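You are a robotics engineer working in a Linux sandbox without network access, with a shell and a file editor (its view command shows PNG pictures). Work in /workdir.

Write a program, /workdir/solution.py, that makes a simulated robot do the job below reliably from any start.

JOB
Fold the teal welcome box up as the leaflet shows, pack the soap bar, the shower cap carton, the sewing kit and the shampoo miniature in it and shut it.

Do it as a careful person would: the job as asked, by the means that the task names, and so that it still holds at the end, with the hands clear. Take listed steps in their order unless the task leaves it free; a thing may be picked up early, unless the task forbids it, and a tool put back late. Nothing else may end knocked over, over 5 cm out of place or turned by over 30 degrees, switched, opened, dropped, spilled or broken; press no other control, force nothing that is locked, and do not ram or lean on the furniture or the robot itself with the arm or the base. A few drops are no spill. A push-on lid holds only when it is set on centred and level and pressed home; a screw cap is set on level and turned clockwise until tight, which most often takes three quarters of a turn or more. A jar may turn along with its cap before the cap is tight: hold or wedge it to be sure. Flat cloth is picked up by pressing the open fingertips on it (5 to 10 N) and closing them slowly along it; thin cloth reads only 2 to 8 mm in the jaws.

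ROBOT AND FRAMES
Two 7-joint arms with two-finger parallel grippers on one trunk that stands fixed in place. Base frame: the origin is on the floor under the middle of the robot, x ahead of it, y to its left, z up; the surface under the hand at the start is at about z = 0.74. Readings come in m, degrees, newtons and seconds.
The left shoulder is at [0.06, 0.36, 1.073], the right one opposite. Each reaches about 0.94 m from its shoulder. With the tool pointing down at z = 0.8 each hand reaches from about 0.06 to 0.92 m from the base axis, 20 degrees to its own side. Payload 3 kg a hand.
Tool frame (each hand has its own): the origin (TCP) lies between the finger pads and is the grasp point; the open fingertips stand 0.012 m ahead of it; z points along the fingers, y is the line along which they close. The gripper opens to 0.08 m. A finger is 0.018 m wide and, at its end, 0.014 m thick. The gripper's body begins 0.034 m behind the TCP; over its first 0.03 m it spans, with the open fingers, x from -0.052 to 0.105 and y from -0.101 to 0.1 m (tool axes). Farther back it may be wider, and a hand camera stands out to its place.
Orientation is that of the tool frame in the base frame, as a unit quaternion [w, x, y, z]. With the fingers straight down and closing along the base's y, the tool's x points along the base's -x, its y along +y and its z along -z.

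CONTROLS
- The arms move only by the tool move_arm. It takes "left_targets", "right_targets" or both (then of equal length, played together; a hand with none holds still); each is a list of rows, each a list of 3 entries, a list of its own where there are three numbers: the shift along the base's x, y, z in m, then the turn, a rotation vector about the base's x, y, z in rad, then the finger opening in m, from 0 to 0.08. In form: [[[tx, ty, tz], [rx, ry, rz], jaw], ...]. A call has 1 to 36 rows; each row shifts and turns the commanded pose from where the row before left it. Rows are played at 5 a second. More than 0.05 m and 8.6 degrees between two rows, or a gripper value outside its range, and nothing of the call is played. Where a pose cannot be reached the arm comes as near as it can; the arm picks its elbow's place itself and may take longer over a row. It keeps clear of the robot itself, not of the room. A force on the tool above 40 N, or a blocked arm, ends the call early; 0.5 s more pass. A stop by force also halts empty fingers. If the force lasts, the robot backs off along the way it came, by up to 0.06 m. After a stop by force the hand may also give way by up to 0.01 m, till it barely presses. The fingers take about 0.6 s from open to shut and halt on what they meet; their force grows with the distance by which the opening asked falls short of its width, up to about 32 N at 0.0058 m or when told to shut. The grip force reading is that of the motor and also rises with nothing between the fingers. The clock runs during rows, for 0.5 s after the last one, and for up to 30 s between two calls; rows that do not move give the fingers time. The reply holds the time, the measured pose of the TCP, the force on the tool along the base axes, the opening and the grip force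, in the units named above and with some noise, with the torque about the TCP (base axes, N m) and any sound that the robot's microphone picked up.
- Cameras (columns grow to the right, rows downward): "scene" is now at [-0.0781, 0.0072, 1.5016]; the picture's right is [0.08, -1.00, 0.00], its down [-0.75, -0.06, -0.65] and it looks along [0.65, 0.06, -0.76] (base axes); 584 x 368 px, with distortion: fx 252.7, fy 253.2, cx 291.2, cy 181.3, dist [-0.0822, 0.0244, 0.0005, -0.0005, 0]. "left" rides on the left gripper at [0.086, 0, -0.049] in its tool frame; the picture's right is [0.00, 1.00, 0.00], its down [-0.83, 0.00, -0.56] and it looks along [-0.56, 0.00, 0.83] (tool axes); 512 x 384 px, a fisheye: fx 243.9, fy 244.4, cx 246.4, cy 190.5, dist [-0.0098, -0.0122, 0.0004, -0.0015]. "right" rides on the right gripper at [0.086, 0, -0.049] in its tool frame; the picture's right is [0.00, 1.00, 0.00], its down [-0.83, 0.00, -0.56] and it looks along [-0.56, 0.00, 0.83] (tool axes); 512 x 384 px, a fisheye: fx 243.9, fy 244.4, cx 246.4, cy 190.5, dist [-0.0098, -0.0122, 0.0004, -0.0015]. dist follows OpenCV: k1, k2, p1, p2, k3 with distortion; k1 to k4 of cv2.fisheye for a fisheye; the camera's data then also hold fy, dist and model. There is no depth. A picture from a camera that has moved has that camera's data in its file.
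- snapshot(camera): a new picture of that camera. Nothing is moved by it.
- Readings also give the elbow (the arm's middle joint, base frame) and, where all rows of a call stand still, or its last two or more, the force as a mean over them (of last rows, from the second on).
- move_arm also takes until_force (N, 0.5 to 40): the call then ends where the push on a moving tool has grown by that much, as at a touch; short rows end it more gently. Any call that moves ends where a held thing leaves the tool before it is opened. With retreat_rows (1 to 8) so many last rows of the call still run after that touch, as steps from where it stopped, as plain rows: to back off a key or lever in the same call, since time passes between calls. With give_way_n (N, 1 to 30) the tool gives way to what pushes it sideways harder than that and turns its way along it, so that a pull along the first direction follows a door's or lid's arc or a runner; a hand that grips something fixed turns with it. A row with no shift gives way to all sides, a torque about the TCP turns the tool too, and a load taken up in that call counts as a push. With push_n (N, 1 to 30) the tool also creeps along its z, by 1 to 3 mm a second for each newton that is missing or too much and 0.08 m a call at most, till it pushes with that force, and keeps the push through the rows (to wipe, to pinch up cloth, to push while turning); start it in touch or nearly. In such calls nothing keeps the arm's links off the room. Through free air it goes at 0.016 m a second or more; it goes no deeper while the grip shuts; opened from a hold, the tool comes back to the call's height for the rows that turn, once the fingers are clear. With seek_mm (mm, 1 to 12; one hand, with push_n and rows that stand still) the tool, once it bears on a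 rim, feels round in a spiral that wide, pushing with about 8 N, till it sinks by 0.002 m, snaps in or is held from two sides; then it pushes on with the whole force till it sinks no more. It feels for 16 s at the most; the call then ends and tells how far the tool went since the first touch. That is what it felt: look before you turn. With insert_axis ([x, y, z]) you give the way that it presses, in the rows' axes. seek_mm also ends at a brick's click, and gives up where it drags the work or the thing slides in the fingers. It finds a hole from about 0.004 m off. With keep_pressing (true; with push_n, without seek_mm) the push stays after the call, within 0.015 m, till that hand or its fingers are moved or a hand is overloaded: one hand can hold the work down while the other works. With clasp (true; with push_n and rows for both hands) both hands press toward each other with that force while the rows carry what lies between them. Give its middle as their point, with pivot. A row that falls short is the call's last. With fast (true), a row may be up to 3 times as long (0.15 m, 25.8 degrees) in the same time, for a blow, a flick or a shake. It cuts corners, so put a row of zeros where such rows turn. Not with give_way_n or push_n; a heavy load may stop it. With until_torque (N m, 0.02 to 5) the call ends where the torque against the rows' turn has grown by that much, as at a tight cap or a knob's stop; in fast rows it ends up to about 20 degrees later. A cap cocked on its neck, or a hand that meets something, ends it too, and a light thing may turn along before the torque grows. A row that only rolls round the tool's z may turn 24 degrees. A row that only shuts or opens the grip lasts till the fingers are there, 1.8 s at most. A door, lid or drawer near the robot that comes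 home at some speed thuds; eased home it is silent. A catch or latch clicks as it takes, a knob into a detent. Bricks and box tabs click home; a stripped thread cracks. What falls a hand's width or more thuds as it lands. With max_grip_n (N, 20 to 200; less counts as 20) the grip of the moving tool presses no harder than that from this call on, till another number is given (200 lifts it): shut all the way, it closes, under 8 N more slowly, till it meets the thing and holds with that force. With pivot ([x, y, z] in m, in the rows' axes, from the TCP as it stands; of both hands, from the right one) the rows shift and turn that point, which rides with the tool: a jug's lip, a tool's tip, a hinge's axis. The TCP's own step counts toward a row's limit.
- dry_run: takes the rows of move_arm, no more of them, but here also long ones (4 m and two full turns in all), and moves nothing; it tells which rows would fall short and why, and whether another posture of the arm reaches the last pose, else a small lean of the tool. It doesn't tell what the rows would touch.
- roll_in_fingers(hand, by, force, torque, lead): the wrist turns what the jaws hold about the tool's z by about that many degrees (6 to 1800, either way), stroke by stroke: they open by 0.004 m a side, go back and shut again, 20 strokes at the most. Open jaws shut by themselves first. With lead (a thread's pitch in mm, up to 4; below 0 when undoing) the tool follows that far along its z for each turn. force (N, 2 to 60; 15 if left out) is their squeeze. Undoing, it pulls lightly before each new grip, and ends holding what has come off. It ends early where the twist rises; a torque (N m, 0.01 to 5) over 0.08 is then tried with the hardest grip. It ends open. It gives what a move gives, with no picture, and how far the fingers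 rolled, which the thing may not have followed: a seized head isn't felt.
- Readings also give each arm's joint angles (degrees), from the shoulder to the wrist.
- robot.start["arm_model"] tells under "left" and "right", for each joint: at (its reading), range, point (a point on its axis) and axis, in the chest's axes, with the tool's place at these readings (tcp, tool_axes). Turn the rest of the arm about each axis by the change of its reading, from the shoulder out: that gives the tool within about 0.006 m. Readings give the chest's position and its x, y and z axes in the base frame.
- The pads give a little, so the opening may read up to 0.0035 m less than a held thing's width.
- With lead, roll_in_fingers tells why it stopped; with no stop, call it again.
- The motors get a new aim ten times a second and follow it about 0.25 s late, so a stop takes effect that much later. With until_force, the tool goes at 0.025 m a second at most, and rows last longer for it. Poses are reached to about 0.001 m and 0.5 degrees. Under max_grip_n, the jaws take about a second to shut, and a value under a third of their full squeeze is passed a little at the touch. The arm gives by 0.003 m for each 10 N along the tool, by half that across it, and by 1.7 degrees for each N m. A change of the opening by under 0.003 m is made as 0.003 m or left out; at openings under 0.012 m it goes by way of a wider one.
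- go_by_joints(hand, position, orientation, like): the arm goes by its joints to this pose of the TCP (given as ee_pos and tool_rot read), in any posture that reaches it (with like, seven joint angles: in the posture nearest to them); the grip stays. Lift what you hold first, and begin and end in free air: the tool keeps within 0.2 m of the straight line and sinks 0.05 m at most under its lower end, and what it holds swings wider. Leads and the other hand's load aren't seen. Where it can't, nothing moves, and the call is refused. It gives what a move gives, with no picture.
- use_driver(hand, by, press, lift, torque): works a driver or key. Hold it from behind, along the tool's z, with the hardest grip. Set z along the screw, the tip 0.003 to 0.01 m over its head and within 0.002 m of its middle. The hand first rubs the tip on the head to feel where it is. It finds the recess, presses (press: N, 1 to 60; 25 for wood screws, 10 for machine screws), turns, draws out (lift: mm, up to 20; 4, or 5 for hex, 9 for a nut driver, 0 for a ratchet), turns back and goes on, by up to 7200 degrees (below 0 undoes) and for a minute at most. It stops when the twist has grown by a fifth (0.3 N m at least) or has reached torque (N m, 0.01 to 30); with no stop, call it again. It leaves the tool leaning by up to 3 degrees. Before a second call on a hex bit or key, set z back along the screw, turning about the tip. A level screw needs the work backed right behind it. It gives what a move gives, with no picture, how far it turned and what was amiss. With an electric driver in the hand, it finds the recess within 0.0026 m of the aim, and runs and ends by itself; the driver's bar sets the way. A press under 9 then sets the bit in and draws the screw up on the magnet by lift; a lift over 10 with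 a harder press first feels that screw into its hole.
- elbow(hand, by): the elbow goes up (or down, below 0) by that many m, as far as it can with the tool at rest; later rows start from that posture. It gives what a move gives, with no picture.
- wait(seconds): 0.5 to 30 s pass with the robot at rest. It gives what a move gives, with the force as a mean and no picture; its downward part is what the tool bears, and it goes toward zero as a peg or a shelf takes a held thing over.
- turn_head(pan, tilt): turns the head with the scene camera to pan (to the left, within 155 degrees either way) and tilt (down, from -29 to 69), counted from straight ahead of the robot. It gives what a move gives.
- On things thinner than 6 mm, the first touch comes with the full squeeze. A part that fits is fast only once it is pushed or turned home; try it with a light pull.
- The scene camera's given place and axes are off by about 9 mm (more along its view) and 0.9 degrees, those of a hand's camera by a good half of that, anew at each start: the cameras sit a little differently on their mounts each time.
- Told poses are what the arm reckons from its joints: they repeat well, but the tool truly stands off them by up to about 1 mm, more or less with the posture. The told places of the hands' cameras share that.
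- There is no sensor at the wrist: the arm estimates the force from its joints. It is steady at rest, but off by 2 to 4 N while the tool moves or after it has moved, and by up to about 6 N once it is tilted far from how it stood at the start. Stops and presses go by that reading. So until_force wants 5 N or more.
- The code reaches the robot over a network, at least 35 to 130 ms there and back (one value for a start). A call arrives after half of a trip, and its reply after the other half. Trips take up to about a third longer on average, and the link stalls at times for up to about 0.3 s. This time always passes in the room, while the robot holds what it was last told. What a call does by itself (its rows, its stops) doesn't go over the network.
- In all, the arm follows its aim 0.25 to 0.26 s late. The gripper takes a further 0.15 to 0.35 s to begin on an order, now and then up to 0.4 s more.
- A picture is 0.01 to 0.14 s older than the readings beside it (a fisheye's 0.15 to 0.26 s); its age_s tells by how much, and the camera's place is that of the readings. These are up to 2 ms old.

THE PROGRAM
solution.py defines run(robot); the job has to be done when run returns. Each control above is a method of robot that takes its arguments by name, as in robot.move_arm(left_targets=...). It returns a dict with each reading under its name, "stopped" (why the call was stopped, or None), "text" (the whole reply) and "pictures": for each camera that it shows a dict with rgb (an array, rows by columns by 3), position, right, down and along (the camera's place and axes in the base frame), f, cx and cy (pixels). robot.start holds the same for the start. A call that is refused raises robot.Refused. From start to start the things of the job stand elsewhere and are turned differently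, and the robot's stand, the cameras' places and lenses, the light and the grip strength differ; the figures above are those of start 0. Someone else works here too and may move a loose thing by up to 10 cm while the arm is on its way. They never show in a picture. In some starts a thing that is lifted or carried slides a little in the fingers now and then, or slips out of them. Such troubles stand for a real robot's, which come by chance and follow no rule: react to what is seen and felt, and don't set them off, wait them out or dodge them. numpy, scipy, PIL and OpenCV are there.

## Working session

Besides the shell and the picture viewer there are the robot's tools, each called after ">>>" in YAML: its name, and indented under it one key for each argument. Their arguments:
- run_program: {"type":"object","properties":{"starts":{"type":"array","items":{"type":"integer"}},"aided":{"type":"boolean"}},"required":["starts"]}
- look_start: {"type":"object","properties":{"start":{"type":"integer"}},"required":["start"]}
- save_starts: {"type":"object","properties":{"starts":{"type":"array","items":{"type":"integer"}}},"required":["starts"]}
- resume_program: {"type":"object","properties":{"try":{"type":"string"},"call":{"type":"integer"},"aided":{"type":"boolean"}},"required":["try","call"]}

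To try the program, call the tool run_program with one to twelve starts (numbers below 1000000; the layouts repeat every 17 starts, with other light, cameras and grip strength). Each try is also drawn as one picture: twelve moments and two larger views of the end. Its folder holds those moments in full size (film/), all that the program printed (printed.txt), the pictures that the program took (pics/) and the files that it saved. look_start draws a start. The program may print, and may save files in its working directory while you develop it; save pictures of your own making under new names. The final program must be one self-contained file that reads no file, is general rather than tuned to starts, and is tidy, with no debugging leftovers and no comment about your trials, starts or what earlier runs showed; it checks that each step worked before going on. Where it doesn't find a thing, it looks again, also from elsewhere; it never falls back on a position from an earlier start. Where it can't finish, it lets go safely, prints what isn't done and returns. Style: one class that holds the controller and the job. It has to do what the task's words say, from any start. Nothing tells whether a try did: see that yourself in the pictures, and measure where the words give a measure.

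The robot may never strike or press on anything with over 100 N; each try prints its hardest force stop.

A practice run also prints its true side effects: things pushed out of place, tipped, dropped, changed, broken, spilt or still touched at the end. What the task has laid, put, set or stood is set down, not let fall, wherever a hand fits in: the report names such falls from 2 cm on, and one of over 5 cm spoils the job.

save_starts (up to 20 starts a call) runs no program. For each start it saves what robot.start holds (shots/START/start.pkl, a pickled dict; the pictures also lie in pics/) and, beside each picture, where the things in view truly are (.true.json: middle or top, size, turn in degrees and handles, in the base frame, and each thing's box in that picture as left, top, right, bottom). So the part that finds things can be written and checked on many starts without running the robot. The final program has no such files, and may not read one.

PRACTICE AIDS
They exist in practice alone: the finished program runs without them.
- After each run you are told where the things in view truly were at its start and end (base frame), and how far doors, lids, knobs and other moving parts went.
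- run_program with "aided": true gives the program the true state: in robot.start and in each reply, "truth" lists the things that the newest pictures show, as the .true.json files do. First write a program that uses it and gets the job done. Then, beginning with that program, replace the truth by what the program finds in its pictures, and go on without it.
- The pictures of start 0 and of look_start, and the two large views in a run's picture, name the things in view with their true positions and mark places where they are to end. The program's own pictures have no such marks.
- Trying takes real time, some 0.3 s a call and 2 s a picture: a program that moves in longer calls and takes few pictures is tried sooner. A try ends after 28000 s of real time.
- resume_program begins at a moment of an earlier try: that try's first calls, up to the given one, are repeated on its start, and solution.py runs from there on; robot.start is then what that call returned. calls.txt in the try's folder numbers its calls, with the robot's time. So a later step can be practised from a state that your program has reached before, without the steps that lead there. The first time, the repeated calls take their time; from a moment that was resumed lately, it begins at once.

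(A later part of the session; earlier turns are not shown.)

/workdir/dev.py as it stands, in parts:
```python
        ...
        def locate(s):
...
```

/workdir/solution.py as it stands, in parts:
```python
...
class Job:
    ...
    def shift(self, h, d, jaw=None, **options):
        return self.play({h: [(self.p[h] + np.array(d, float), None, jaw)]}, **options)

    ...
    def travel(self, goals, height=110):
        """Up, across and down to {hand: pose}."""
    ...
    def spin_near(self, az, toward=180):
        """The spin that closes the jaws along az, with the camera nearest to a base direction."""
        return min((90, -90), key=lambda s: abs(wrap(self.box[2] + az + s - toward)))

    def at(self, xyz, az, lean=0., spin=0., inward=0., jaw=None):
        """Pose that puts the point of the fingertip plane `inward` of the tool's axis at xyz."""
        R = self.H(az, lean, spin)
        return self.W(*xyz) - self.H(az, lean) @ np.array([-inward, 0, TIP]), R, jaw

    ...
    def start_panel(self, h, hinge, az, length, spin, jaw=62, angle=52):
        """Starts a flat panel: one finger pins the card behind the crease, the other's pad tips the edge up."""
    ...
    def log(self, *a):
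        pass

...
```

```bash
cd /workdir && cat solution.py && echo ------- && cat dev.py && echo ------- && cat exp.py
```

```text
import numpy as np
from scipy.spatial.transform import Rotation

HANDS = ('left', 'right')
OTHER = {'left': 'right', 'right': 'left'}
TIP = 11.7
FINGER = 14.
FLIP = np.diag([1., -1, -1])


def rot(axis, deg):
    return Rotation.from_euler(axis, deg, degrees=True).as_matrix()


def sin(a):
    return np.sin(np.radians(a))


def cos(a):
    return np.cos(np.radians(a))


def wrap(a):
    return (a + 180) % 360 - 180


class Trouble(Exception):
    pass


class Job:
    """Lengths are in mm, angles in degrees."""

    def __init__(self, robot):
        self.robot = robot
        self.last = robot.start
        self.table = 740.4
        self.p, self.R = {}, {}
        self.jaw = {h: float(np.clip(self.last[h + '_grip_width'] * 1000, 0, 80)) for h in HANDS}
        self.sync()
        self.box = None

    # ---- motion
    def pos(self, h):
        return np.array(self.last[h + '_ee_pos']) * 1000

    def ori(self, h):
        w, x, y, z = self.last[h + '_tool_rot']
        return Rotation.from_quat([x, y, z, w]).as_matrix()

    def force(self, h):
        return np.array(self.last[h + '_ft_force'])

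    def sync(self):
        for h in HANDS:
            self.p[h], self.R[h] = self.pos(h), self.ori(h)

    def play(self, tracks, step=30., turn=8., **options):
        """tracks: {hand: [(position, rotation, jaw), ...]}; None keeps a value."""
        rows = {h: [] for h in tracks}
        now = {h: (self.p[h], self.R[h], self.jaw[h]) for h in tracks}
        for i in range(max(map(len, tracks.values()))):
            legs, n = {}, 1
            for h, track in tracks.items():
                goal = track[min(i, len(track) - 1)]
                goal = tuple(a if a is not None else b for a, b in zip(goal, now[h]))
                d = goal[0] - now[h][0]
                w = Rotation.from_matrix(goal[1] @ now[h][1].T).as_rotvec()
                legs[h], now[h] = (d, w, goal[2]), goal
                n = max(n, int(np.ceil(max(np.linalg.norm(d) / step, np.degrees(np.linalg.norm(w)) / turn) - 1e-6)))
            for h, (d, w, jaw) in legs.items():
                rows[h] += [[(d / n / 1000).tolist(), (w / n).tolist(), float(jaw) / 1000]] * n
        for i in range(0, len(next(iter(rows.values()))), 36):
            self.last = self.robot.move_arm(**{h + '_targets': r[i:i + 36] for h, r in rows.items()}, **options)
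            self.note()
            done = not self.last['stopped'] and 'out of reach' not in self.last['text']
            if not done:
                break
        for h in tracks:
            self.p[h], self.R[h], self.jaw[h] = now[h]
        if not done:
            self.sync()
        return done

    def note(self):
        pass

    def shift(self, h, d, jaw=None, **options):
        return self.play({h: [(self.p[h] + np.array(d, float), None, jaw)]}, **options)

    def wait(self, seconds):
        self.last = self.robot.wait(seconds=seconds)

    def swing(self, h, R):
        """Waypoint rotations from the present one to R that keep the wrist within its range."""
        arm = np.degrees(np.arctan2(self.p[h][1] - (360 if h == 'left' else -360), self.p[h][0] - 60))
        mid = arm + (135 if h == 'left' else -135)
        a0, a1 = (wrap(np.degrees(np.arctan2(M[1, 0], M[0, 0])) - mid) for M in (self.R[h], R))
        return [rot('z', mid + a0 + (a1 - a0) * k / 3) @ FLIP for k in (1, 2)] if abs(a1 - a0) > 150 else []

    def travel(self, goals, height=110):
        """Up, across and down to {hand: pose}."""
        tracks = {}
        for h, (p, R, jaw) in goals.items():
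            z = self.table + height
            a, b = np.r_[self.p[h][:2], max(z, self.p[h][2])], np.r_[p[:2], max(z, p[2])]
            via = self.swing(h, R) or [Rotation.from_rotvec(Rotation.from_matrix(R @ self.R[h].T).as_rotvec() * k / 3).as_matrix() @ self.R[h] for k in (1, 2)]
            tracks[h] = [(a, None, None)] + [(a + (b - a) * (k + 1) / 3, M, jaw) for k, M in enumerate(via)] + [(b, R, jaw), (p, R, jaw)]
        if not self.play(tracks):
            raise Trouble('a hand was stopped on its way')

    # ---- box frame
    def W(self, x, y, z):
        return np.r_[self.box[:2], self.table] + rot('z', self.box[2]) @ np.array([x, y, z], float)

    def local(self, p):
        return rot('z', self.box[2]).T @ (p - np.r_[self.box[:2], self.table])

    def H(self, az, lean=0., spin=0.):
        """Fingers down, the hand's top leaning toward az; spin 0 puts the camera on that side."""
        return rot('z', self.box[2] + az) @ rot('y', lean) @ rot('z', spin) @ FLIP

    def spin_near(self, az, toward=180):
        """The spin that closes the jaws along az, with the camera nearest to a base direction."""
        return min((90, -90), key=lambda s: abs(wrap(self.box[2] + az + s - toward)))

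    def at(self, xyz, az, lean=0., spin=0., inward=0., jaw=None):
        """Pose that puts the point of the fingertip plane `inward` of the tool's axis at xyz."""
        R = self.H(az, lean, spin)
        return self.W(*xyz) - self.H(az, lean) @ np.array([-inward, 0, TIP]), R, jaw

    def hand_at(self, az):
        return 'left' if sin(self.box[2] + az) > 0 else 'right'

    # ---- primitives
    def hold(self, h, xy, az, lean=10, jaw=50, force=25):
        self.travel({h: self.at((*xy, 12), az, lean, 0, -8.7, jaw)})
        self.play({h: [self.at((*xy, -3), az, lean, 0, -8.7)]}, step=2)
        for _ in range(3):
            miss = self.force(h) - [0, 0, force]
            if np.linalg.norm(miss) < 4:
                break
            self.shift(h, np.clip(miss * [0.25, 0.25, 0.33], -6, 6), step=3)

    def release(self, h, height=80):
        self.play({h: [(self.pos(h) + [0, 0, 2], None, None)]}, step=6)
        self.shift(h, [0, 0, height])

    def width(self, h):
        return self.last[h + '_grip_width'] * 1000

    def squeeze(self, h):
        return self.last[h + '_grasp_force']

    def start_panel(self, h, hinge, az, length, spin, jaw=62, angle=52):
        """Starts a flat panel: one finger pins the card behind the crease, the other's pad tips the edge up."""
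        out = np.array([cos(az), sin(az), 0])
        nudge = 3
        self.trace = []
        bias = np.zeros(3)

        def brush(r, z):
            return self.at(np.r_[hinge, z + FINGER * sin(4)] + out * r, az, 4, spin, -jaw / 2, jaw)

        def pose(lean, width, load=1.):
            p, R, _ = self.at(np.r_[hinge, 3 + level] - out * heel, az, lean, spin, width / 2 + FINGER)
            return p + load * bias, R, jaw

        def edge(a):
            r, z = reach - length * (1 - cos(a)) + sin(a), length * sin(a) - 1.2 - 0.5 * cos(a)
            return -np.degrees(np.arctan2(z, r)), np.hypot(r, z) - FINGER

        def move(track, gain=0.2):
            if not self.play({h: track}, step=2, turn=1.5):
                raise Trouble('the pinning finger was stopped')
            miss = self.force(h) - rot('z', self.box[2]) @ (4 * out + [0, 0, 22])
            bias[:] += np.clip(gain * miss * [0.6, 0.6, 1], -3, 3)

        self.travel({h: brush(length + 7, 4)})
        self.play({h: [brush(length + 7, -2.5)]}, step=2)
        level = self.pos(h)[2] - brush(0, 0)[0][2]
        self.play({h: [brush(length + 7, level + 1), brush(length + 1, level + 0.7), brush(length - nudge, level + 0.7)]}, step=2)
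        self.box[:2] = self.W(*(-nudge * out))[:2]
        heel, bias[2] = jaw + FINGER - length, -7
        move([pose(2.5, jaw, 0), pose(1.8, jaw)], 0.35)
        for _ in range(3):
            move([pose(1.8, self.width(h) - 1)], 0.35)
            jaw -= 3.01
            move([pose(1.8, self.width(h) - 1)] * 2)
            if self.squeeze(h) > 6:
                break
        self.log('squeezed', h)
        reach = self.width(h) + FINGER
        angles = angle * np.linspace(0, 1, 12) ** 0.8
        for a0, a in zip(angles, angles[1:]):
            track = [pose(*edge(a))]
            if self.squeeze(h) - 3.3 * (edge(a0)[1] - edge(a)[1]) < 5:
                jaw -= 3.01
                track = [(None, None, jaw)] * 2 + [pose(*edge(a))]
            move(track)
            self.trace.append('%.0f' % self.squeeze(h))
            if self.squeeze(h) < 1.5:
                raise Trouble('the edge slipped off the pad')
        self.log('lifted ' + ' '.join(self.trace), h)
        self.wait(6)
        lean, jaw = edge(angle)[0], self.width(h)
        track = []
        for load in (0.8, 0.5):
            jaw = min(jaw + 3.01, 80)
            track += [pose(lean, jaw, load)] * 2
        self.play({h: track + [pose(lean, jaw, -0.5)]}, step=3)
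        self.log('released', h)

    def clamp_panel(self, h, hinge, az, length, spin, rest=26):
        """Closes the jaws on a slanting panel while the hand rises, which stands the panel up between them."""
        out = np.array([cos(az), sin(az), 0])

        def pose(a, slack):
            z = 5 + length * (sin(a) - sin(rest))
            outer, inner = length * cos(a) + 1.5 * sin(a), (z - 1.5) * cos(a) / sin(a) - 1.5 / sin(a)
            return self.at(np.r_[hinge, z] + out * (outer + inner) / 2, az, 0, spin, 0, max(0, outer - inner + slack))
        p, R, jaw = pose(rest, 18)
        self.play({h: [(self.p[h] + [0, 0, 15], None, None), (p + [0, 0, 25], R, jaw), (p, R, jaw)]}, step=8)
        self.play({h: [pose(rest, s) for s in (14, 10, 6, 2, -2)] + [pose(a, -3) for a in np.linspace(rest, 90, 10)[1:]] + [pose(90, -3)] * 4}, max_grip_n=20)
        self.log('clamped', h)
        self.shift(h, [0, 0, max(0, 0.4 * self.force(h)[2])])

    def overbend(self, h, az, by=34):
        """Leans the clamped panel inward about its crease and holds it there until the crease has set."""
        p, R = self.p[h], self.R[h]
        pivot, axis = np.r_[p[:2], self.table + 1.5], rot('z', self.box[2] + az)[:, 1]

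        def pose(a, jaw=None):
            turn = Rotation.from_rotvec(-np.radians(a) * axis).as_matrix()
            return pivot + turn @ (p - pivot), turn @ R, jaw
        self.play({h: [pose(a) for a in np.linspace(0, by, 10)[1:]]})
        self.wait(10)
        self.log('leant', h)
        self.play({h: [pose(a) for a in np.linspace(by, -5, 8)[1:]] + [pose(-5, 12), pose(-5, 24), pose(-5, 24), pose(-5, 24)]})
        self.shift(h, [0, 0, 50], step=12)
        self.log('open', h)

    def carry(self, h, goal):
        start, turn = self.box, wrap(goal[2] - self.box[2])
        p, R = self.local(self.p[h]), self.R[h]
        track = []
        for t, z in [(t, 3) for t in np.linspace(0, 1, 10)] + [(1, 0)]:
            self.box = np.r_[start[:2] + t * (goal[:2] - start[:2]), start[2] + t * turn]
            track.append((self.W(*p) + [0, 0, z], rot('z', t * turn) @ R, None))
        self.play({h: track}, step=15, turn=5)
        self.log('carried', h)

    def log(self, *a):
        pass

    # ---- steps
    def raise_sides(self):
        h = 'right'
        for s in (1, -1):
            az = 0 if s > 0 else 180
            self.locate()
            spin, hinge = self.spin_near(az, -90), np.array([s * 96.5, 0])
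            self.start_panel(h, hinge, az, 41.2, spin)
            self.clamp_panel(h, hinge, az, 41.2, spin)
            if s > 0:
                self.carry(h, np.array([520., -190, 170]))
            self.overbend(h, az)

    def fold_ear(self, h, s, t, angle):
        """Sweeps an ear round its crease with the shut fingers; s and t are the signs of its x and y."""
        def pose(a, z=17):
            return self.at((s * (102 - 43 * sin(a)), t * (56 + 43 * cos(a)), z), 90 * t, 4, 0, 0, 0)
        self.travel({h: pose(-50)})
        for a in (0, 45, 80, angle):
            self.play({h: [pose(b) for b in np.linspace(a - 30, a, 4)]}, step=8)
            self.log('ear%d' % a, h)
        self.wait(10)
        self.play({h: [pose(a) for a in np.linspace(angle, 45, 6)[1:]] + [pose(45, 70)]}, step=12)

    def fold_ears(self):
        for t, angle in ((-1, 112), (1, 120)):
            h = self.hand_at(90 * t)
            self.locate()
            self.play({k: [(self.p[k] + [0, 0, 40], None, None)] for k in HANDS})
            self.travel({h: self.at((0, 100 * t, 100), 90 * t, 4), OTHER[h]: self.at((0, -t * 110, 100), -90 * t, 20)})
            self.hold(OTHER[h], (0, -t * 88), -90 * t, lean=20, jaw=70 if t < 0 else 50, force=28)
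            self.locate()
            for s in (1, -1):
                self.fold_ear(h, s, t, angle)
            self.log('held', OTHER[h])
            self.release(OTHER[h])


def run(robot):
    import sys
    sys.path.insert(0, '/workdir')
    import dev
    dev.main(Job, robot)
-------
import numpy as np, lib
from lib import logto, rz
np.set_printoptions(precision=1, suppress=True, linewidth=160)
AB={'left side':'LS','right side':'RS','left front ear':'lfe','right front ear':'rfe','left back ear':'lbe','right back ear':'rbe','front wall':'FW','wall top':'WT','inner wall':'IW','back wall':'BW','lid':'LID','left lid wing':'lw','right lid wing':'rw','lid flap':'FLAP'}
PIV={'right side':(96.5,0),'left side':(-96.5,0),'back wall':(0,59.1),'front wall':(0,-59.2),'':(0,0)}
def make(Job):
    class Dev(Job):
        def note(s):
            r=s.last
            for l in r['text'].split('\n'):
                if not l.startswith(('time_s','left_','right_','chest','head','left joints','right joints','stops so')) and 'changed by as much' not in l: print('   !',s.n(),l[:170])
        def n(s): return '#%d'%(s.n0+s.cnt[0])
        def truth(s,cams=('scene',)):
            T={}
            for cam in cams:
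                T.update({t['name'].replace('teal welcome box','').strip():t for t in s.robot.snapshot(camera=cam)['truth']})
            s.T=T; return T
        def angles(s,tag='',cams=('scene',)):
            T=s.truth(cams); b=T.get('')
            print(s.n(),tag,'|','%d,%d,%d,%d,%d'%(*np.round(np.array(b['centre'])*1000),b['yaw'],b['tilt']) if b else None,' '.join('%s=%.0f'%(a,T[n]['now']) for n,a in AB.items() if n in T and abs(T[n]['now']-s.seen.get(a,0))>0.9),'?'+','.join(a for n,a in AB.items() if n not in T and a in s.watch))
            s.seen.update({a:T[n]['now'] for n,a in AB.items() if n in T and abs(T[n]['now']-s.seen.get(a,0))>0.9})
            return T
        def locate(s):
            T=s.angles('locate')
            if '' not in T: T=s.angles('locate',('left','right'))
            A=[];P=[]
            for n,q in PIV.items():
                if n in T: A.append(q); P.append(np.array(T[n].get('pivot',T[n]['centre'])[:2])*1000)
            A=np.array(A);P=np.array(P); yaw=T['']['yaw']
            if len(A)>2:
                a=A-A.mean(0); p=P-P.mean(0); yaw=np.degrees(np.arctan2((a[:,0]*p[:,1]-a[:,1]*p[:,0]).sum(),(a*p).sum()))
            s.box=np.r_[(P-A@rz(yaw)[:2,:2].T).mean(0),yaw]
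        def log(s,tag,h=None,*a):
            B=rz(s.box[2]); out=''
            for k in ([h] if h else ('left','right')):
                out+=' %s %s F%s w%.1f g%.0f'%(k[0].upper(),s.local(s.pos(k)+s.ori(k)@[0,0,11.7]),B.T@s.force(k),s.last[k+'_grip_width']*1000,s.last[k+'_grasp_force'])
            s.angles(tag+out,s.cams)
    return Dev
class Count:
    def __init__(s,r,c): s._r=r; s._c=c; s.start=r.start; s.Refused=r.Refused
    def __getattr__(s,k):
        f=getattr(s._r,k)
        def g(**kw): s._c[0]+=1; return f(**kw)
        return g
def main(Job,robot):
    logto(); c=[0]; j=make(Job)(Count(robot,c)); j.cnt=c; j.seen={}; j.watch=(); j.cams=('scene',); j.n0=0
    import traceback
    try: exec(open('/workdir/exp.py').read(),dict(j=j,np=np,**{k:v for k,v in Job.__init__.__globals__.items() if k not in('np',)}))
    except Exception as e: print(repr(e),[(f.name,f.lineno) for f in traceback.extract_tb(e.__traceback__)[1:]],getattr(j,'trace',''))
    print('end',j.n(),j.last['time_s'])
-------
j.n0=137
j.locate(); j.watch=('FW','WT','IW')
h='left'; az=-90; spin=j.spin_near(az)
def chain(a,b,press,lean=3.5,jaw=66):
    r=41*cos(a)+45.8*cos(a+b)+1.0*sin(a+b)-press*cos(a); z=1.5+41*sin(a)+45.8*sin(a+b)-1.0*cos(a+b)-press*sin(a)
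    return j.at((0,-59.2-r,z),az,lean,spin,-jaw/2,jaw)
def up(P,dz): return (P[0]+[0,0,dz],P[1],P[2])
j.travel({h:j.at((0,-160,100),az,2,spin,0,66),'right':j.at((0,110,100),90,30)})
j.hold('right',(0,92),90,lean=30,jaw=70,force=26)
j.locate(); j.watch=('FW','WT','IW')
j.travel({h:up(chain(0,0,-7),5)})
j.play({h:[up(chain(0,0,-7),-2.5)]},step=2); j.log('level',h)
level=j.pos(h)[2]-chain(0,0,-7)[0][2]; print(level)
j.play({h:[up(chain(0,0,p),level+0.2) for p in (-7,-2,2,5)]},step=2); j.log('pushed',h)
for a,b,p,w in [(3,5,5,66),(7,12,5,66),(12,22,5,66),(20,38,4,66),(30,55,3,66),(45,62,2,66),(60,65,2,66)]:
    ok=j.play({h:[chain(a,b,p,3.5,w)]},step=3); j.log('%d,%d'%(a,b),h)
j.play({h:[chain(60,65,2,3.5,w) for w in np.arange(62,13,-4)]},step=3); j.log('narrow',h)
for a,b,p in [(75,65,2),(88,65,2),(90,80,2),(90,95,2),(90,110,2),(90,125,2)]:
    ok=j.play({h:[chain(a,b,p,3.5,14)]},step=3); j.log('%d,%d'%(a,b),h)
    if not ok: break
j.robot.snapshot(camera='left')
```

```bash
cd /workdir && cat lib.py && ls runs | tail -5 && ls runs/031_start9
```

```text
import numpy as np, cv2, os, pickle
from scipy.spatial.transform import Rotation as Rot
np.set_printoptions(precision=4, suppress=True, linewidth=160)
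def q2R(q): return Rot.from_quat([q[1],q[2],q[3],q[0]]).as_matrix()
def R2q(R):
    q=Rot.from_matrix(R).as_quat(); return [q[3],q[0],q[1],q[2]]
def rx(a): return Rot.from_euler('x',a,degrees=True).as_matrix()
def ry(a): return Rot.from_euler('y',a,degrees=True).as_matrix()
def rz(a): return Rot.from_euler('z',a,degrees=True).as_matrix()
DOWN=np.diag([-1.,1,-1])
class C:
    def __init__(s,robot):
        s.r=robot; s.last=robot.start; s.sync()
        s.jaw={h:min(0.08,max(0,s.last[h+'_grip_width'])) for h in('left','right')}
    def sync(s):
        s.p={h:np.array(s.last[h+'_ee_pos']) for h in('left','right')}
        s.R={h:q2R(s.last[h+'_tool_rot']) for h in('left','right')}
    def go(s,h,p=None,R=None,jaw=None,step=0.03,ang=7,**kw):
        p=s.p[h] if p is None else np.array(p,float); R=s.R[h] if R is None else R
        jaw=s.jaw[h] if jaw is None else jaw
        d=p-s.p[h]; w=Rot.from_matrix(R@s.R[h].T).as_rotvec()
        n=int(max(1,np.ceil(np.linalg.norm(d)/step),np.ceil(np.degrees(np.linalg.norm(w))/ang)))
        rows=[[list(d/n),list(w/n),jaw]]*n
        for i in range(0,n,36):
            s.last=s.r.move_arm(**{h+'_targets':rows[i:i+36]},**kw)
            if s.last['stopped']: break
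        s.jaw[h]=jaw; s.p[h]=p; s.R[h]=R
        if s.last['stopped']: s.sync()
        return s.last
def project(pic,P):
    P=np.asarray(P,float)-np.asarray(pic['position'])
    x=P@np.asarray(pic['right']); y=P@np.asarray(pic['down']); z=P@np.asarray(pic['along'])
    k=pic['dist']
    if pic['model']=='fisheye':
        r=np.hypot(x,y)+1e-12; t=np.arctan2(r,z); t2=t*t
        td=t*(1+t2*(k[0]+t2*(k[1]+t2*(k[2]+t2*k[3])))); u=x/r*td; v=y/r*td
    else:
        a=x/z; b=y/z; r2=a*a+b*b; g=1+r2*(k[0]+r2*(k[1]+r2*k[4]))
        u=a*g+2*k[2]*a*b+k[3]*(r2+2*a*a); v=b*g+k[2]*(r2+2*b*b)+2*k[3]*a*b
    return np.stack([pic['f']*u+pic['cx'],pic['fy']*v+pic['cy']],-1)
def loadpic(path):
    import json
    d=json.load(open(path.replace('.png','.json'))); d['rgb']=cv2.imread(path)[:,:,::-1].copy(); return d
def ortho(pic,c,yaw,xr,yr,res=0.0005,z=0.743):
    X,Y=np.meshgrid(np.arange(xr[0],xr[1],res),np.arange(yr[1],yr[0],-res))
    P=np.stack([X,Y,0*X],-1)@rz(yaw).T+np.array([c[0],c[1],z])
    uv=project(pic,P).astype(np.float32)
    return cv2.remap(pic['rgb'],uv[...,0],uv[...,1],cv2.INTER_CUBIC)
def show(r,h,tag=''):
    print(tag,f"t={r['time_s']:.1f}",h[0],'p',np.array(r[h+'_ee_pos']),'F',r[h+'_ft_force'],'w',r[h+'_grip_width'],r[h+'_grasp_force'],(r['stopped'] or '')[:75], [l for l in r['text'].split('\n') if 'sound' in l or 'hear' in l] or '')
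def truth(robot,cam='scene',tag=''):
    r=robot.snapshot(camera=cam); T={t['name'].replace('teal welcome box','').strip():t for t in r['truth']}
    b=T.get('')
    print(tag,'TRUTH',(b['centre'],b['yaw'],b['tilt']) if b else None,{''.join(w[0] for w in n.split())+('' if n not in('lid',) else 'id'):t['now'] for n,t in T.items() if 'now' in t and abs(t['now'])>0.25})
    return T
FL=np.diag([1.,-1,-1])
def path(c,tr,step=0.03,ang=7,**kw):
    """tr: {hand:[(p,R,jaw),...]} equal lengths, absolute poses"""
    hs=list(tr); n=len(tr[hs[0]]); rows={h:[] for h in hs}
    cur={h:(c.p[h].copy(),c.R[h],c.jaw[h]) for h in hs}
    for i in range(n):
        seg={}; m=1
        for h in hs:
            p,R,j=(list(tr[h][i])+[None,None])[:3]; p0,R0,j0=cur[h]
            p=p0 if p is None else np.array(p,float); R=R0 if R is None else R; j=j0 if j is None else j
            d=p-p0; w=Rot.from_matrix(R@R0.T).as_rotvec(); seg[h]=(d,w,j); cur[h]=(p,R,j)
            m=int(max(m,np.ceil(np.linalg.norm(d)/step-1e-6),np.ceil(np.degrees(np.linalg.norm(w))/ang-1e-6)))
        for h in hs: d,w,j=seg[h]; rows[h]+=[[list(d/m),list(w/m),j]]*m
    for i in range(0,len(rows[hs[0]]),36):
        c.last=c.r.move_arm(**{h+'_targets':rows[h][i:i+36] for h in hs},**kw)
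        for l in c.last['text'].split('\n'):
            if 'reach' in l or 'short' in l or 'sound' in l or 'clear' in l: print('   !',l[:200])
        if c.last['stopped']: break
    for h in hs:
        c.p[h],c.R[h],c.jaw[h]=cur[h]
        if c.last['stopped']: c.p[h]=np.array(c.last[h+'_ee_pos']); c.R[h]=q2R(c.last[h+'_tool_rot']); print('   STOP',c.last['stopped'][:80])
    return c.last
class Box:
    def __init__(s,x,y,yaw): s.o=np.array([x,y,0.74]); s.B=rz(yaw)
    def W(s,x,y,z): return s.o+s.B@np.array([x,y,z])/1000
    def H(s,az,lean=0,roll=0): return s.B@rz(az)@ry(lean)@rx(roll)@FL
    def at(s,xyz,R,pt=(0,0,11.7),jaw=None): return (s.W(*xyz)-R@np.array(pt)/1000,R,jaw)
import builtins
def logto(name='/workdir/log.txt'):
    f=open(name,'w'); p=builtins.print
    def pr(*a,**k): p(*a,**k,file=f); f.flush()
    builtins.print=pr
def boxof(T):
    t=T['']; return Box(t['centre'][0],t['centre'][1],t['yaw'])
027_start9
028_start9
029_start9
030_start9
031_start9
calls.txt
film
film.png
pics
printed.txt
solution.py
```

View /workdir/runs/031_start9/film.png

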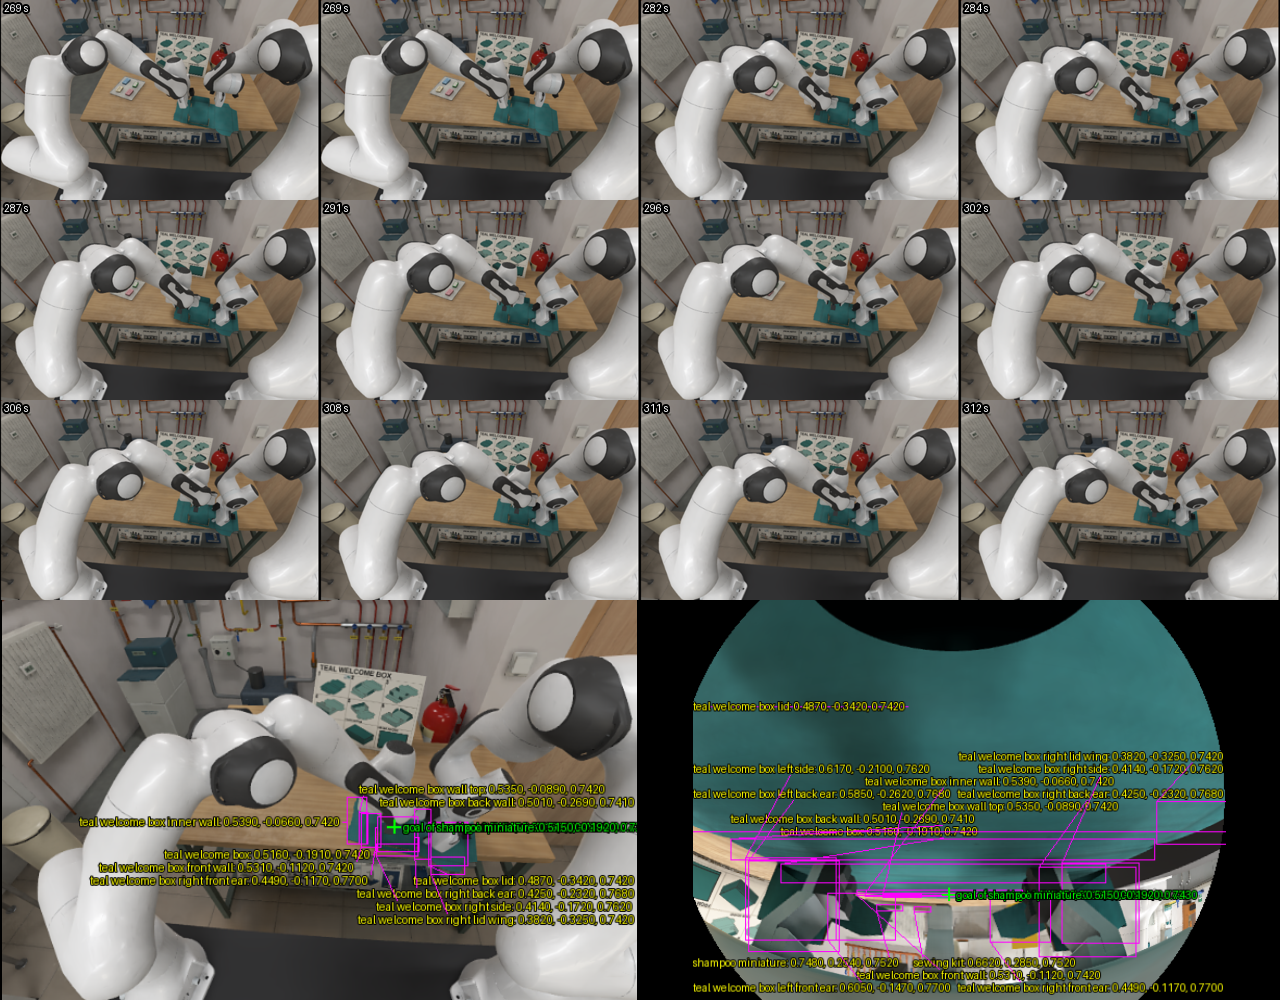

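```bash
cd /workdir && cat log.txt; ls runs/031_start9/pics | tail -8; ls runs/031_start9/film
```

```text
#138 locate | 515,-190,742,169,0 LS=71 lfe=81 rfe=80 lbe=86 ?
#143 locate | 515,-190,742,169,0 rbe=87 ?
#146 level L [  -0.  -119.6    2.8] F[-0.2 -0.5  6.4] w66.0 g0 | 516,-190,742,169,0  ?
0.30722105381391884
#148 pushed L [   0.3 -111.8    2.6] F[ 0.3 -8.1  3.7] w67.3 g4 | 516,-190,742,169,0  ?
#150 3,5 L [   0.2 -111.7    8.8] F[-1.  -8.2 -0.1] w67.3 g3 | 516,-190,743,169,2 BW=2 ?
#152 7,12 L [  -0.  -110.7   20. ] F[ 0.8 -9.   1. ] w67.6 g5 | 516,-191,745,169,3 FW=3 WT=1 BW=3 ?
#154 12,22 L [  -0.1 -104.3   34.7] F[-2.5 -7.9  1.6] w67.6 g4 | 516,-191,742,169,0 FW=12 WT=11 IW=10 BW=-0 ?
#156 20,38 L [  0.3 -86.7  53.3] F[-0.6  0.4 -0.5] w66.3 g0 | 516,-191,742,169,1 FW=-1 WT=-1 IW=-0 ?
#158 30,55 L [ -0.2 -64.7  67.3] F[ 0.2 -0.6  0.2] w66.3 g0 | 516,-191,742,169,1  ?
#160 45,62 L [  0.5 -41.8  74.5] F[ 0.6 -0.9 -0.1] w66.3 g0 | 516,-191,742,169,1 RS=71 ?
#162 60,65 L [  0.2 -33.1  74.4] F[-1.1 -1.2  0.3] w66.3 g0 | 516,-191,742,169,1  ?
#164 narrow L [ -0.2 -59.9  73.3] F[-0.2  0.3  1. ] w14.3 g0 | 516,-191,742,169,1  ?
#166 75,65 L [  0.1 -41.   68.7] F[-1.  -0.8  0.2] w14.3 g0 | 516,-191,742,169,1  ?
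#168 88,65 L [  0.4 -26.9  61.2] F[-0.4 -0.4 -0.8] w14.3 g0 | 516,-191,742,169,1  ?
#170 90,80 L [ -0.2 -20.5  48.6] F[-0.6 -0.2  0.7] w14.3 g0 | 516,-191,742,169,1  ?
#172 90,95 L [ -0.6 -19.9  37.1] F[-0.6 -0.3  0.7] w14.3 g0 | 516,-191,742,169,1  ?
#174 90,110 L [ -1.  -22.   27.7] F[ 2.  -2.5  4.6] w14.3 g0 | 516,-191,742,169,1  ?
#176 90,125 L [ -0.3 -27.5  14.6] F[-1.4 -0.6  1. ] w14.3 g0 | 516,-191,742,169,0  ?
end #177 312.1
204_scene.json
204_scene.png
206_scene.json
206_scene.png
208_scene.json
208_scene.png
209_left.json
209_left.png
00_269s.png
01_269s.png
02_282s.png
03_284s.png
04_287s.png
05_291s.png
06_296s.png
07_302s.png
08_306s.png
09_308s.png
10_311s.png
11_312s.png
```

```bash
cd /workdir && ls *.png; cat runs/031_start9/printed.txt | head -20; python3 -c "
import json
d=json.load(open('shots/9/pics/000_scene.true.json'))
print(json.dumps(d)[:3000])"
```

```text
{"time_s": 0.0, "things": [{"name": "teal welcome box", "centre": [0.556, -0.142, 0.741], "size": [0.193, 0.118, 0.003], "yaw": -161.0, "tilt": 0, "foot_top_z": [0.74, 0.743], "box": [324, 176, 376, 224]}, {"name": "soap bar", "centre": [0.689, 0.364, 0.752], "size": [0.054, 0.037, 0.017], "yaw": -16.0, "tilt": 0, "foot_top_z": [0.744, 0.761], "box": [211, 158, 225, 171]}, {"name": "teal welcome box inside", "top": [0.556, -0.143, 0.743], "size": [0.166, 0.081], "yaw": -161.0}, {"name": "shower cap carton", "centre": [0.778, 0.333, 0.752], "size": [0.06, 0.036, 0.017], "yaw": -25.0, "tilt": 0, "foot_top_z": [0.744, 0.761], "box": [222, 143, 238, 157]}, {"name": "sewing kit", "centre": [0.662, 0.285, 0.752], "size": [0.056, 0.036, 0.016], "yaw": -23.0, "tilt": 0, "foot_top_z": [0.744, 0.76], "box": [228, 163, 244, 178]}, {"name": "shampoo miniature", "centre": [0.748, 0.254, 0.752], "size":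 [0.064, 0.032, 0.017], "yaw": -14.0, "tilt": 0, "foot_top_z": [0.744, 0.761], "box": [242, 149, 253, 162]}, {"name": "teal welcome box back wall", "centre": [0.582, -0.217, 0.741], "moves": "turns", "axis": [-0.94, -0.33, 0.0], "pivot": [0.575, -0.197, 0.741], "now": -0.0, "shut_open": [90.0, 0.0], "box": [353, 173, 387, 216]}, {"name": "teal welcome box left side", "centre": [0.666, -0.103, 0.741], "moves": "turns", "axis": [0.33, -0.94, 0.0], "pivot": [0.647, -0.11, 0.741], "now": 0.0, "shut_open": [90.0, 0.0], "box": [322, 168, 352, 182]}, {"name": "teal welcome box front wall", "centre": [0.53, -0.066, 0.741], "moves": "turns", "axis": [0.94, 0.33, 0.0], "pivot": [0.536, -0.086, 0.741], "now": -0.0, "shut_open": [90.0, 0.0], "box": [313, 182, 343, 227]}, {"name": "teal welcome box left back ear", "centre": [0.692, -0.178, 0.741], "handles": [[0.69, -0.197, 0.741]], "moves": "turns", "axis": [-0.94, -0.33, 0.0], "pivot": [0.685, -0.156, 0.741], "now": 0.0, "shut_open": [90.0, 0.0], "box": [348, 167, 363, 176]}, {"name": "teal welcome box lid", "centre": [0.606, -0.287, 0.741], "moves": "turns", "axis": [-0.94, -0.33, 0.0], "pivot": [0.589, -0.236, 0.741], "now": -0.0, "shut_open": [90.0, 0.0], "box": [364, 169, 414, 212]}, {"name": "teal welcome box right side", "centre": [0.445, -0.18, 0.741], "moves": "turns", "axis": [-0.33, 0.94, 0.0], "pivot": [0.465, -0.173, 0.741], "now": 0.0, "shut_open": [90.0, 0.0], "box": [344, 216, 381, 234]}, {"name": "teal welcome box right back ear", "centre": [0.471, -0.255, 0.741], "handles": [[0.481, -0.269, 0.741]], "moves": "turns", "axis": [-0.94, -0.33, 0.0], "pivot": [0.463, -0.233, 0.741], "now": 0.0, "shut_open": [90.0, 0.0], "box": [376, 213, 392, 225]}, {"name": "teal welcome box wall top", "centre": [0.522, -0.044, 0.741],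 "moves": "turns", "axis": [0.94, 0.33, 0.0], "pivot": [0.523, -0.047, 0.741], "now": 0.0, "shut_open": [90.0, 0.0], "box": [312, 185, 331, 227]}, {"name": "teal welcome box left lid wing", "centre": [0.708, -0.255, 0.741], "handles": [[0.721, -0.26, 0.741]], "moves": "turns", "axis": [0.33, -0.9ls: cannot access '*.png': No such file or directory
```

```bash
cd /workdir && cat > exp.py <<'EOF'
j.n0=137
j.locate(); j.watch=('FW','WT','IW')
h='left'; az=-90; spin=j.spin_near(az)
j.travel({'right':j.at((0,200,130),90,10)})
j.start_panel(h,np.array([0,-100.2]),az,45.8,spin,jaw=60)
j.shift(h,[0,0,60]); j.log('kinked',h)
EOF
```

```text
(no output)
```

>>> resume_program:
  try: "029_start9"
  call: 137
  aided: true

```text
start 9: the program ran to its end; ended at 303 s after 18 calls; force stops 0; side effects: welcome box front is still touched; picture: runs/032_start9/film.png
truly, at the start (base frame, m): teal welcome box middle [0.556, -0.142, 0.741], turned -161.0 degrees; soap bar middle [0.689, 0.364, 0.752], turned -16.0 degrees; teal welcome box inside top [0.556, -0.143, 0.743], turned -161.0 degrees; shower cap carton middle [0.778, 0.333, 0.752], turned -25.0 degrees; sewing kit middle [0.662, 0.285, 0.752], turned -23.0 degrees; shampoo miniature middle [0.748, 0.254, 0.752], turned -14.0 degrees; teal welcome box back wall middle [0.582, -0.217, 0.741], turned to -0.0 degrees (shut 90.0, open 0.0); teal welcome box left side middle [0.666, -0.103, 0.741], turned to 0.0 degrees (shut 90.0, open 0.0); teal welcome box front wall middle [0.53, -0.066, 0.741], turned to -0.0 degrees (shut 90.0, open 0.0); teal welcome box left back ear middle [0.692, -0.178, 0.741], turned to 0.0 degrees (shut 90.0, open 0.0); teal welcome box lid middle [0.606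, -0.287, 0.741], turned to -0.0 degrees (shut 90.0, open 0.0); teal welcome box right side middle [0.445, -0.18, 0.741], turned to 0.0 degrees (shut 90.0, open 0.0); teal welcome box right back ear middle [0.471, -0.255, 0.741], turned to 0.0 degrees (shut 90.0, open 0.0); teal welcome box wall top middle [0.522, -0.044, 0.741], turned to 0.0 degrees (shut 90.0, open 0.0); teal welcome box left lid wing middle [0.708, -0.255, 0.741], turned to 0.0 degrees (shut 90.0, open 0.0); teal welcome box left front ear middle [0.64, -0.026, 0.741], turned to -0.0 degrees (shut 90.0, open 0.0)
truly, at the end (base frame, m): teal welcome box middle [0.515, -0.194, 0.742], turned 169.0 degrees; teal welcome box inside top [0.515, -0.196, 0.743], turned 169.0 degrees; teal welcome box wall top middle [0.534, -0.092, 0.742], turned to 6.7 degrees (shut 90.0, open 0.0); teal welcome box inner wall middle [0.538, -0.069, 0.744], turned to -1.3 degrees (shut 90.0, open 0.0); teal welcome box front wall middle [0.53, -0.116, 0.741], turned to 0.0 degrees (shut 90.0, open 0.0); teal welcome box right front ear middle [0.448, -0.12, 0.769], turned to 79.8 degrees (shut 90.0, open 0.0); teal welcome box left front ear middle [0.604, -0.15, 0.769], turned to 80.8 degrees (shut 90.0, open 0.0); teal welcome box lid flap middle [0.474, -0.415, 0.742], turned to -0.0 degrees (shut 90.0, open 0.0); teal welcome box right side middle [0.413, -0.175, 0.761], turned to 70.8 degrees (shut 90.0, open 0.0); teal welcome box left side middle [0.616, -0.213, 0.761], turned to 71.2 degrees (shut 90.0, open 0.0); teal welcome box lid middle [0.486, -0.346, 0.742], turned to 0.0 degrees (shut 90.0, open 0.0); teal welcome box right back ear middle [0.425, -0.235, 0.768], turned to 86.9 degrees (shut 90.0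, open 0.0); teal welcome box left back ear middle [0.584, -0.265, 0.768], turned to 86.2 degrees (shut 90.0, open 0.0); teal welcome box right lid wing middle [0.381, -0.328, 0.742], turned to 0.0 degrees (shut 90.0, open 0.0); teal welcome box left lid wing middle [0.591, -0.368, 0.742], turned to 0.2 degrees (shut 90.0, open 0.0); teal welcome box back wall middle [0.5, -0.273, 0.742], turned to -0.1 degrees (shut 90.0, open 0.0)
truly, parts that move: teal welcome box back wall turns from 90 (shut) to 0 (open) degrees: -0 at the start, -0.1 to -0 on the way, -0.1 at the end; teal welcome box left side turns from 90 (shut) to 0 (open) degrees: 0 at the start, 0 to 71.2 on the way, 71.2 at the end; teal welcome box front wall turns from 90 (shut) to 0 (open) degrees: -0 at the start, -0 to -0 on the way, 0 at the end; teal welcome box left back ear turns from 90 (shut) to 0 (open) degrees: 0 at the start, 0 to 86.2 on the way, 86.2 at the end; teal welcome box lid turns from 90 (shut) to 0 (open) degrees: -0 at the start, -0 to 0.1 on the way, 0 at the end; teal welcome box right side turns from 90 (shut) to 0 (open) degrees: 0 at the start, 0 to 70.8 on the way, 70.8 at the end; teal welcome box right back ear turns from 90 (shut) to 0 (open) degrees: 0 at the start, 0 to 86.9 on the way, 86.9 at the end; teal welcome box wall top turns from 90 (shut) to 0 (open) degrees: 0 at the start, 0 to 23.9 on the way, 6.7 at the end
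```

```bash
cd /workdir && cat log.txt
```

```text
#138 locate | 515,-190,742,169,0 LS=71 lfe=81 rfe=80 lbe=86 ?
#146 squeezed L [  -0.2 -114.9    1.4] F[ 0.9 -3.7 18.6] w59.5 g7 | 515,-194,742,169,0 RS=71 ?
Trouble('the edge slipped off the pad') [('<module>', 5), ('start_panel', 203)] ['7', '6', '14', '12', '10', '9', '6', '12', '0']
end #155 303.4
```

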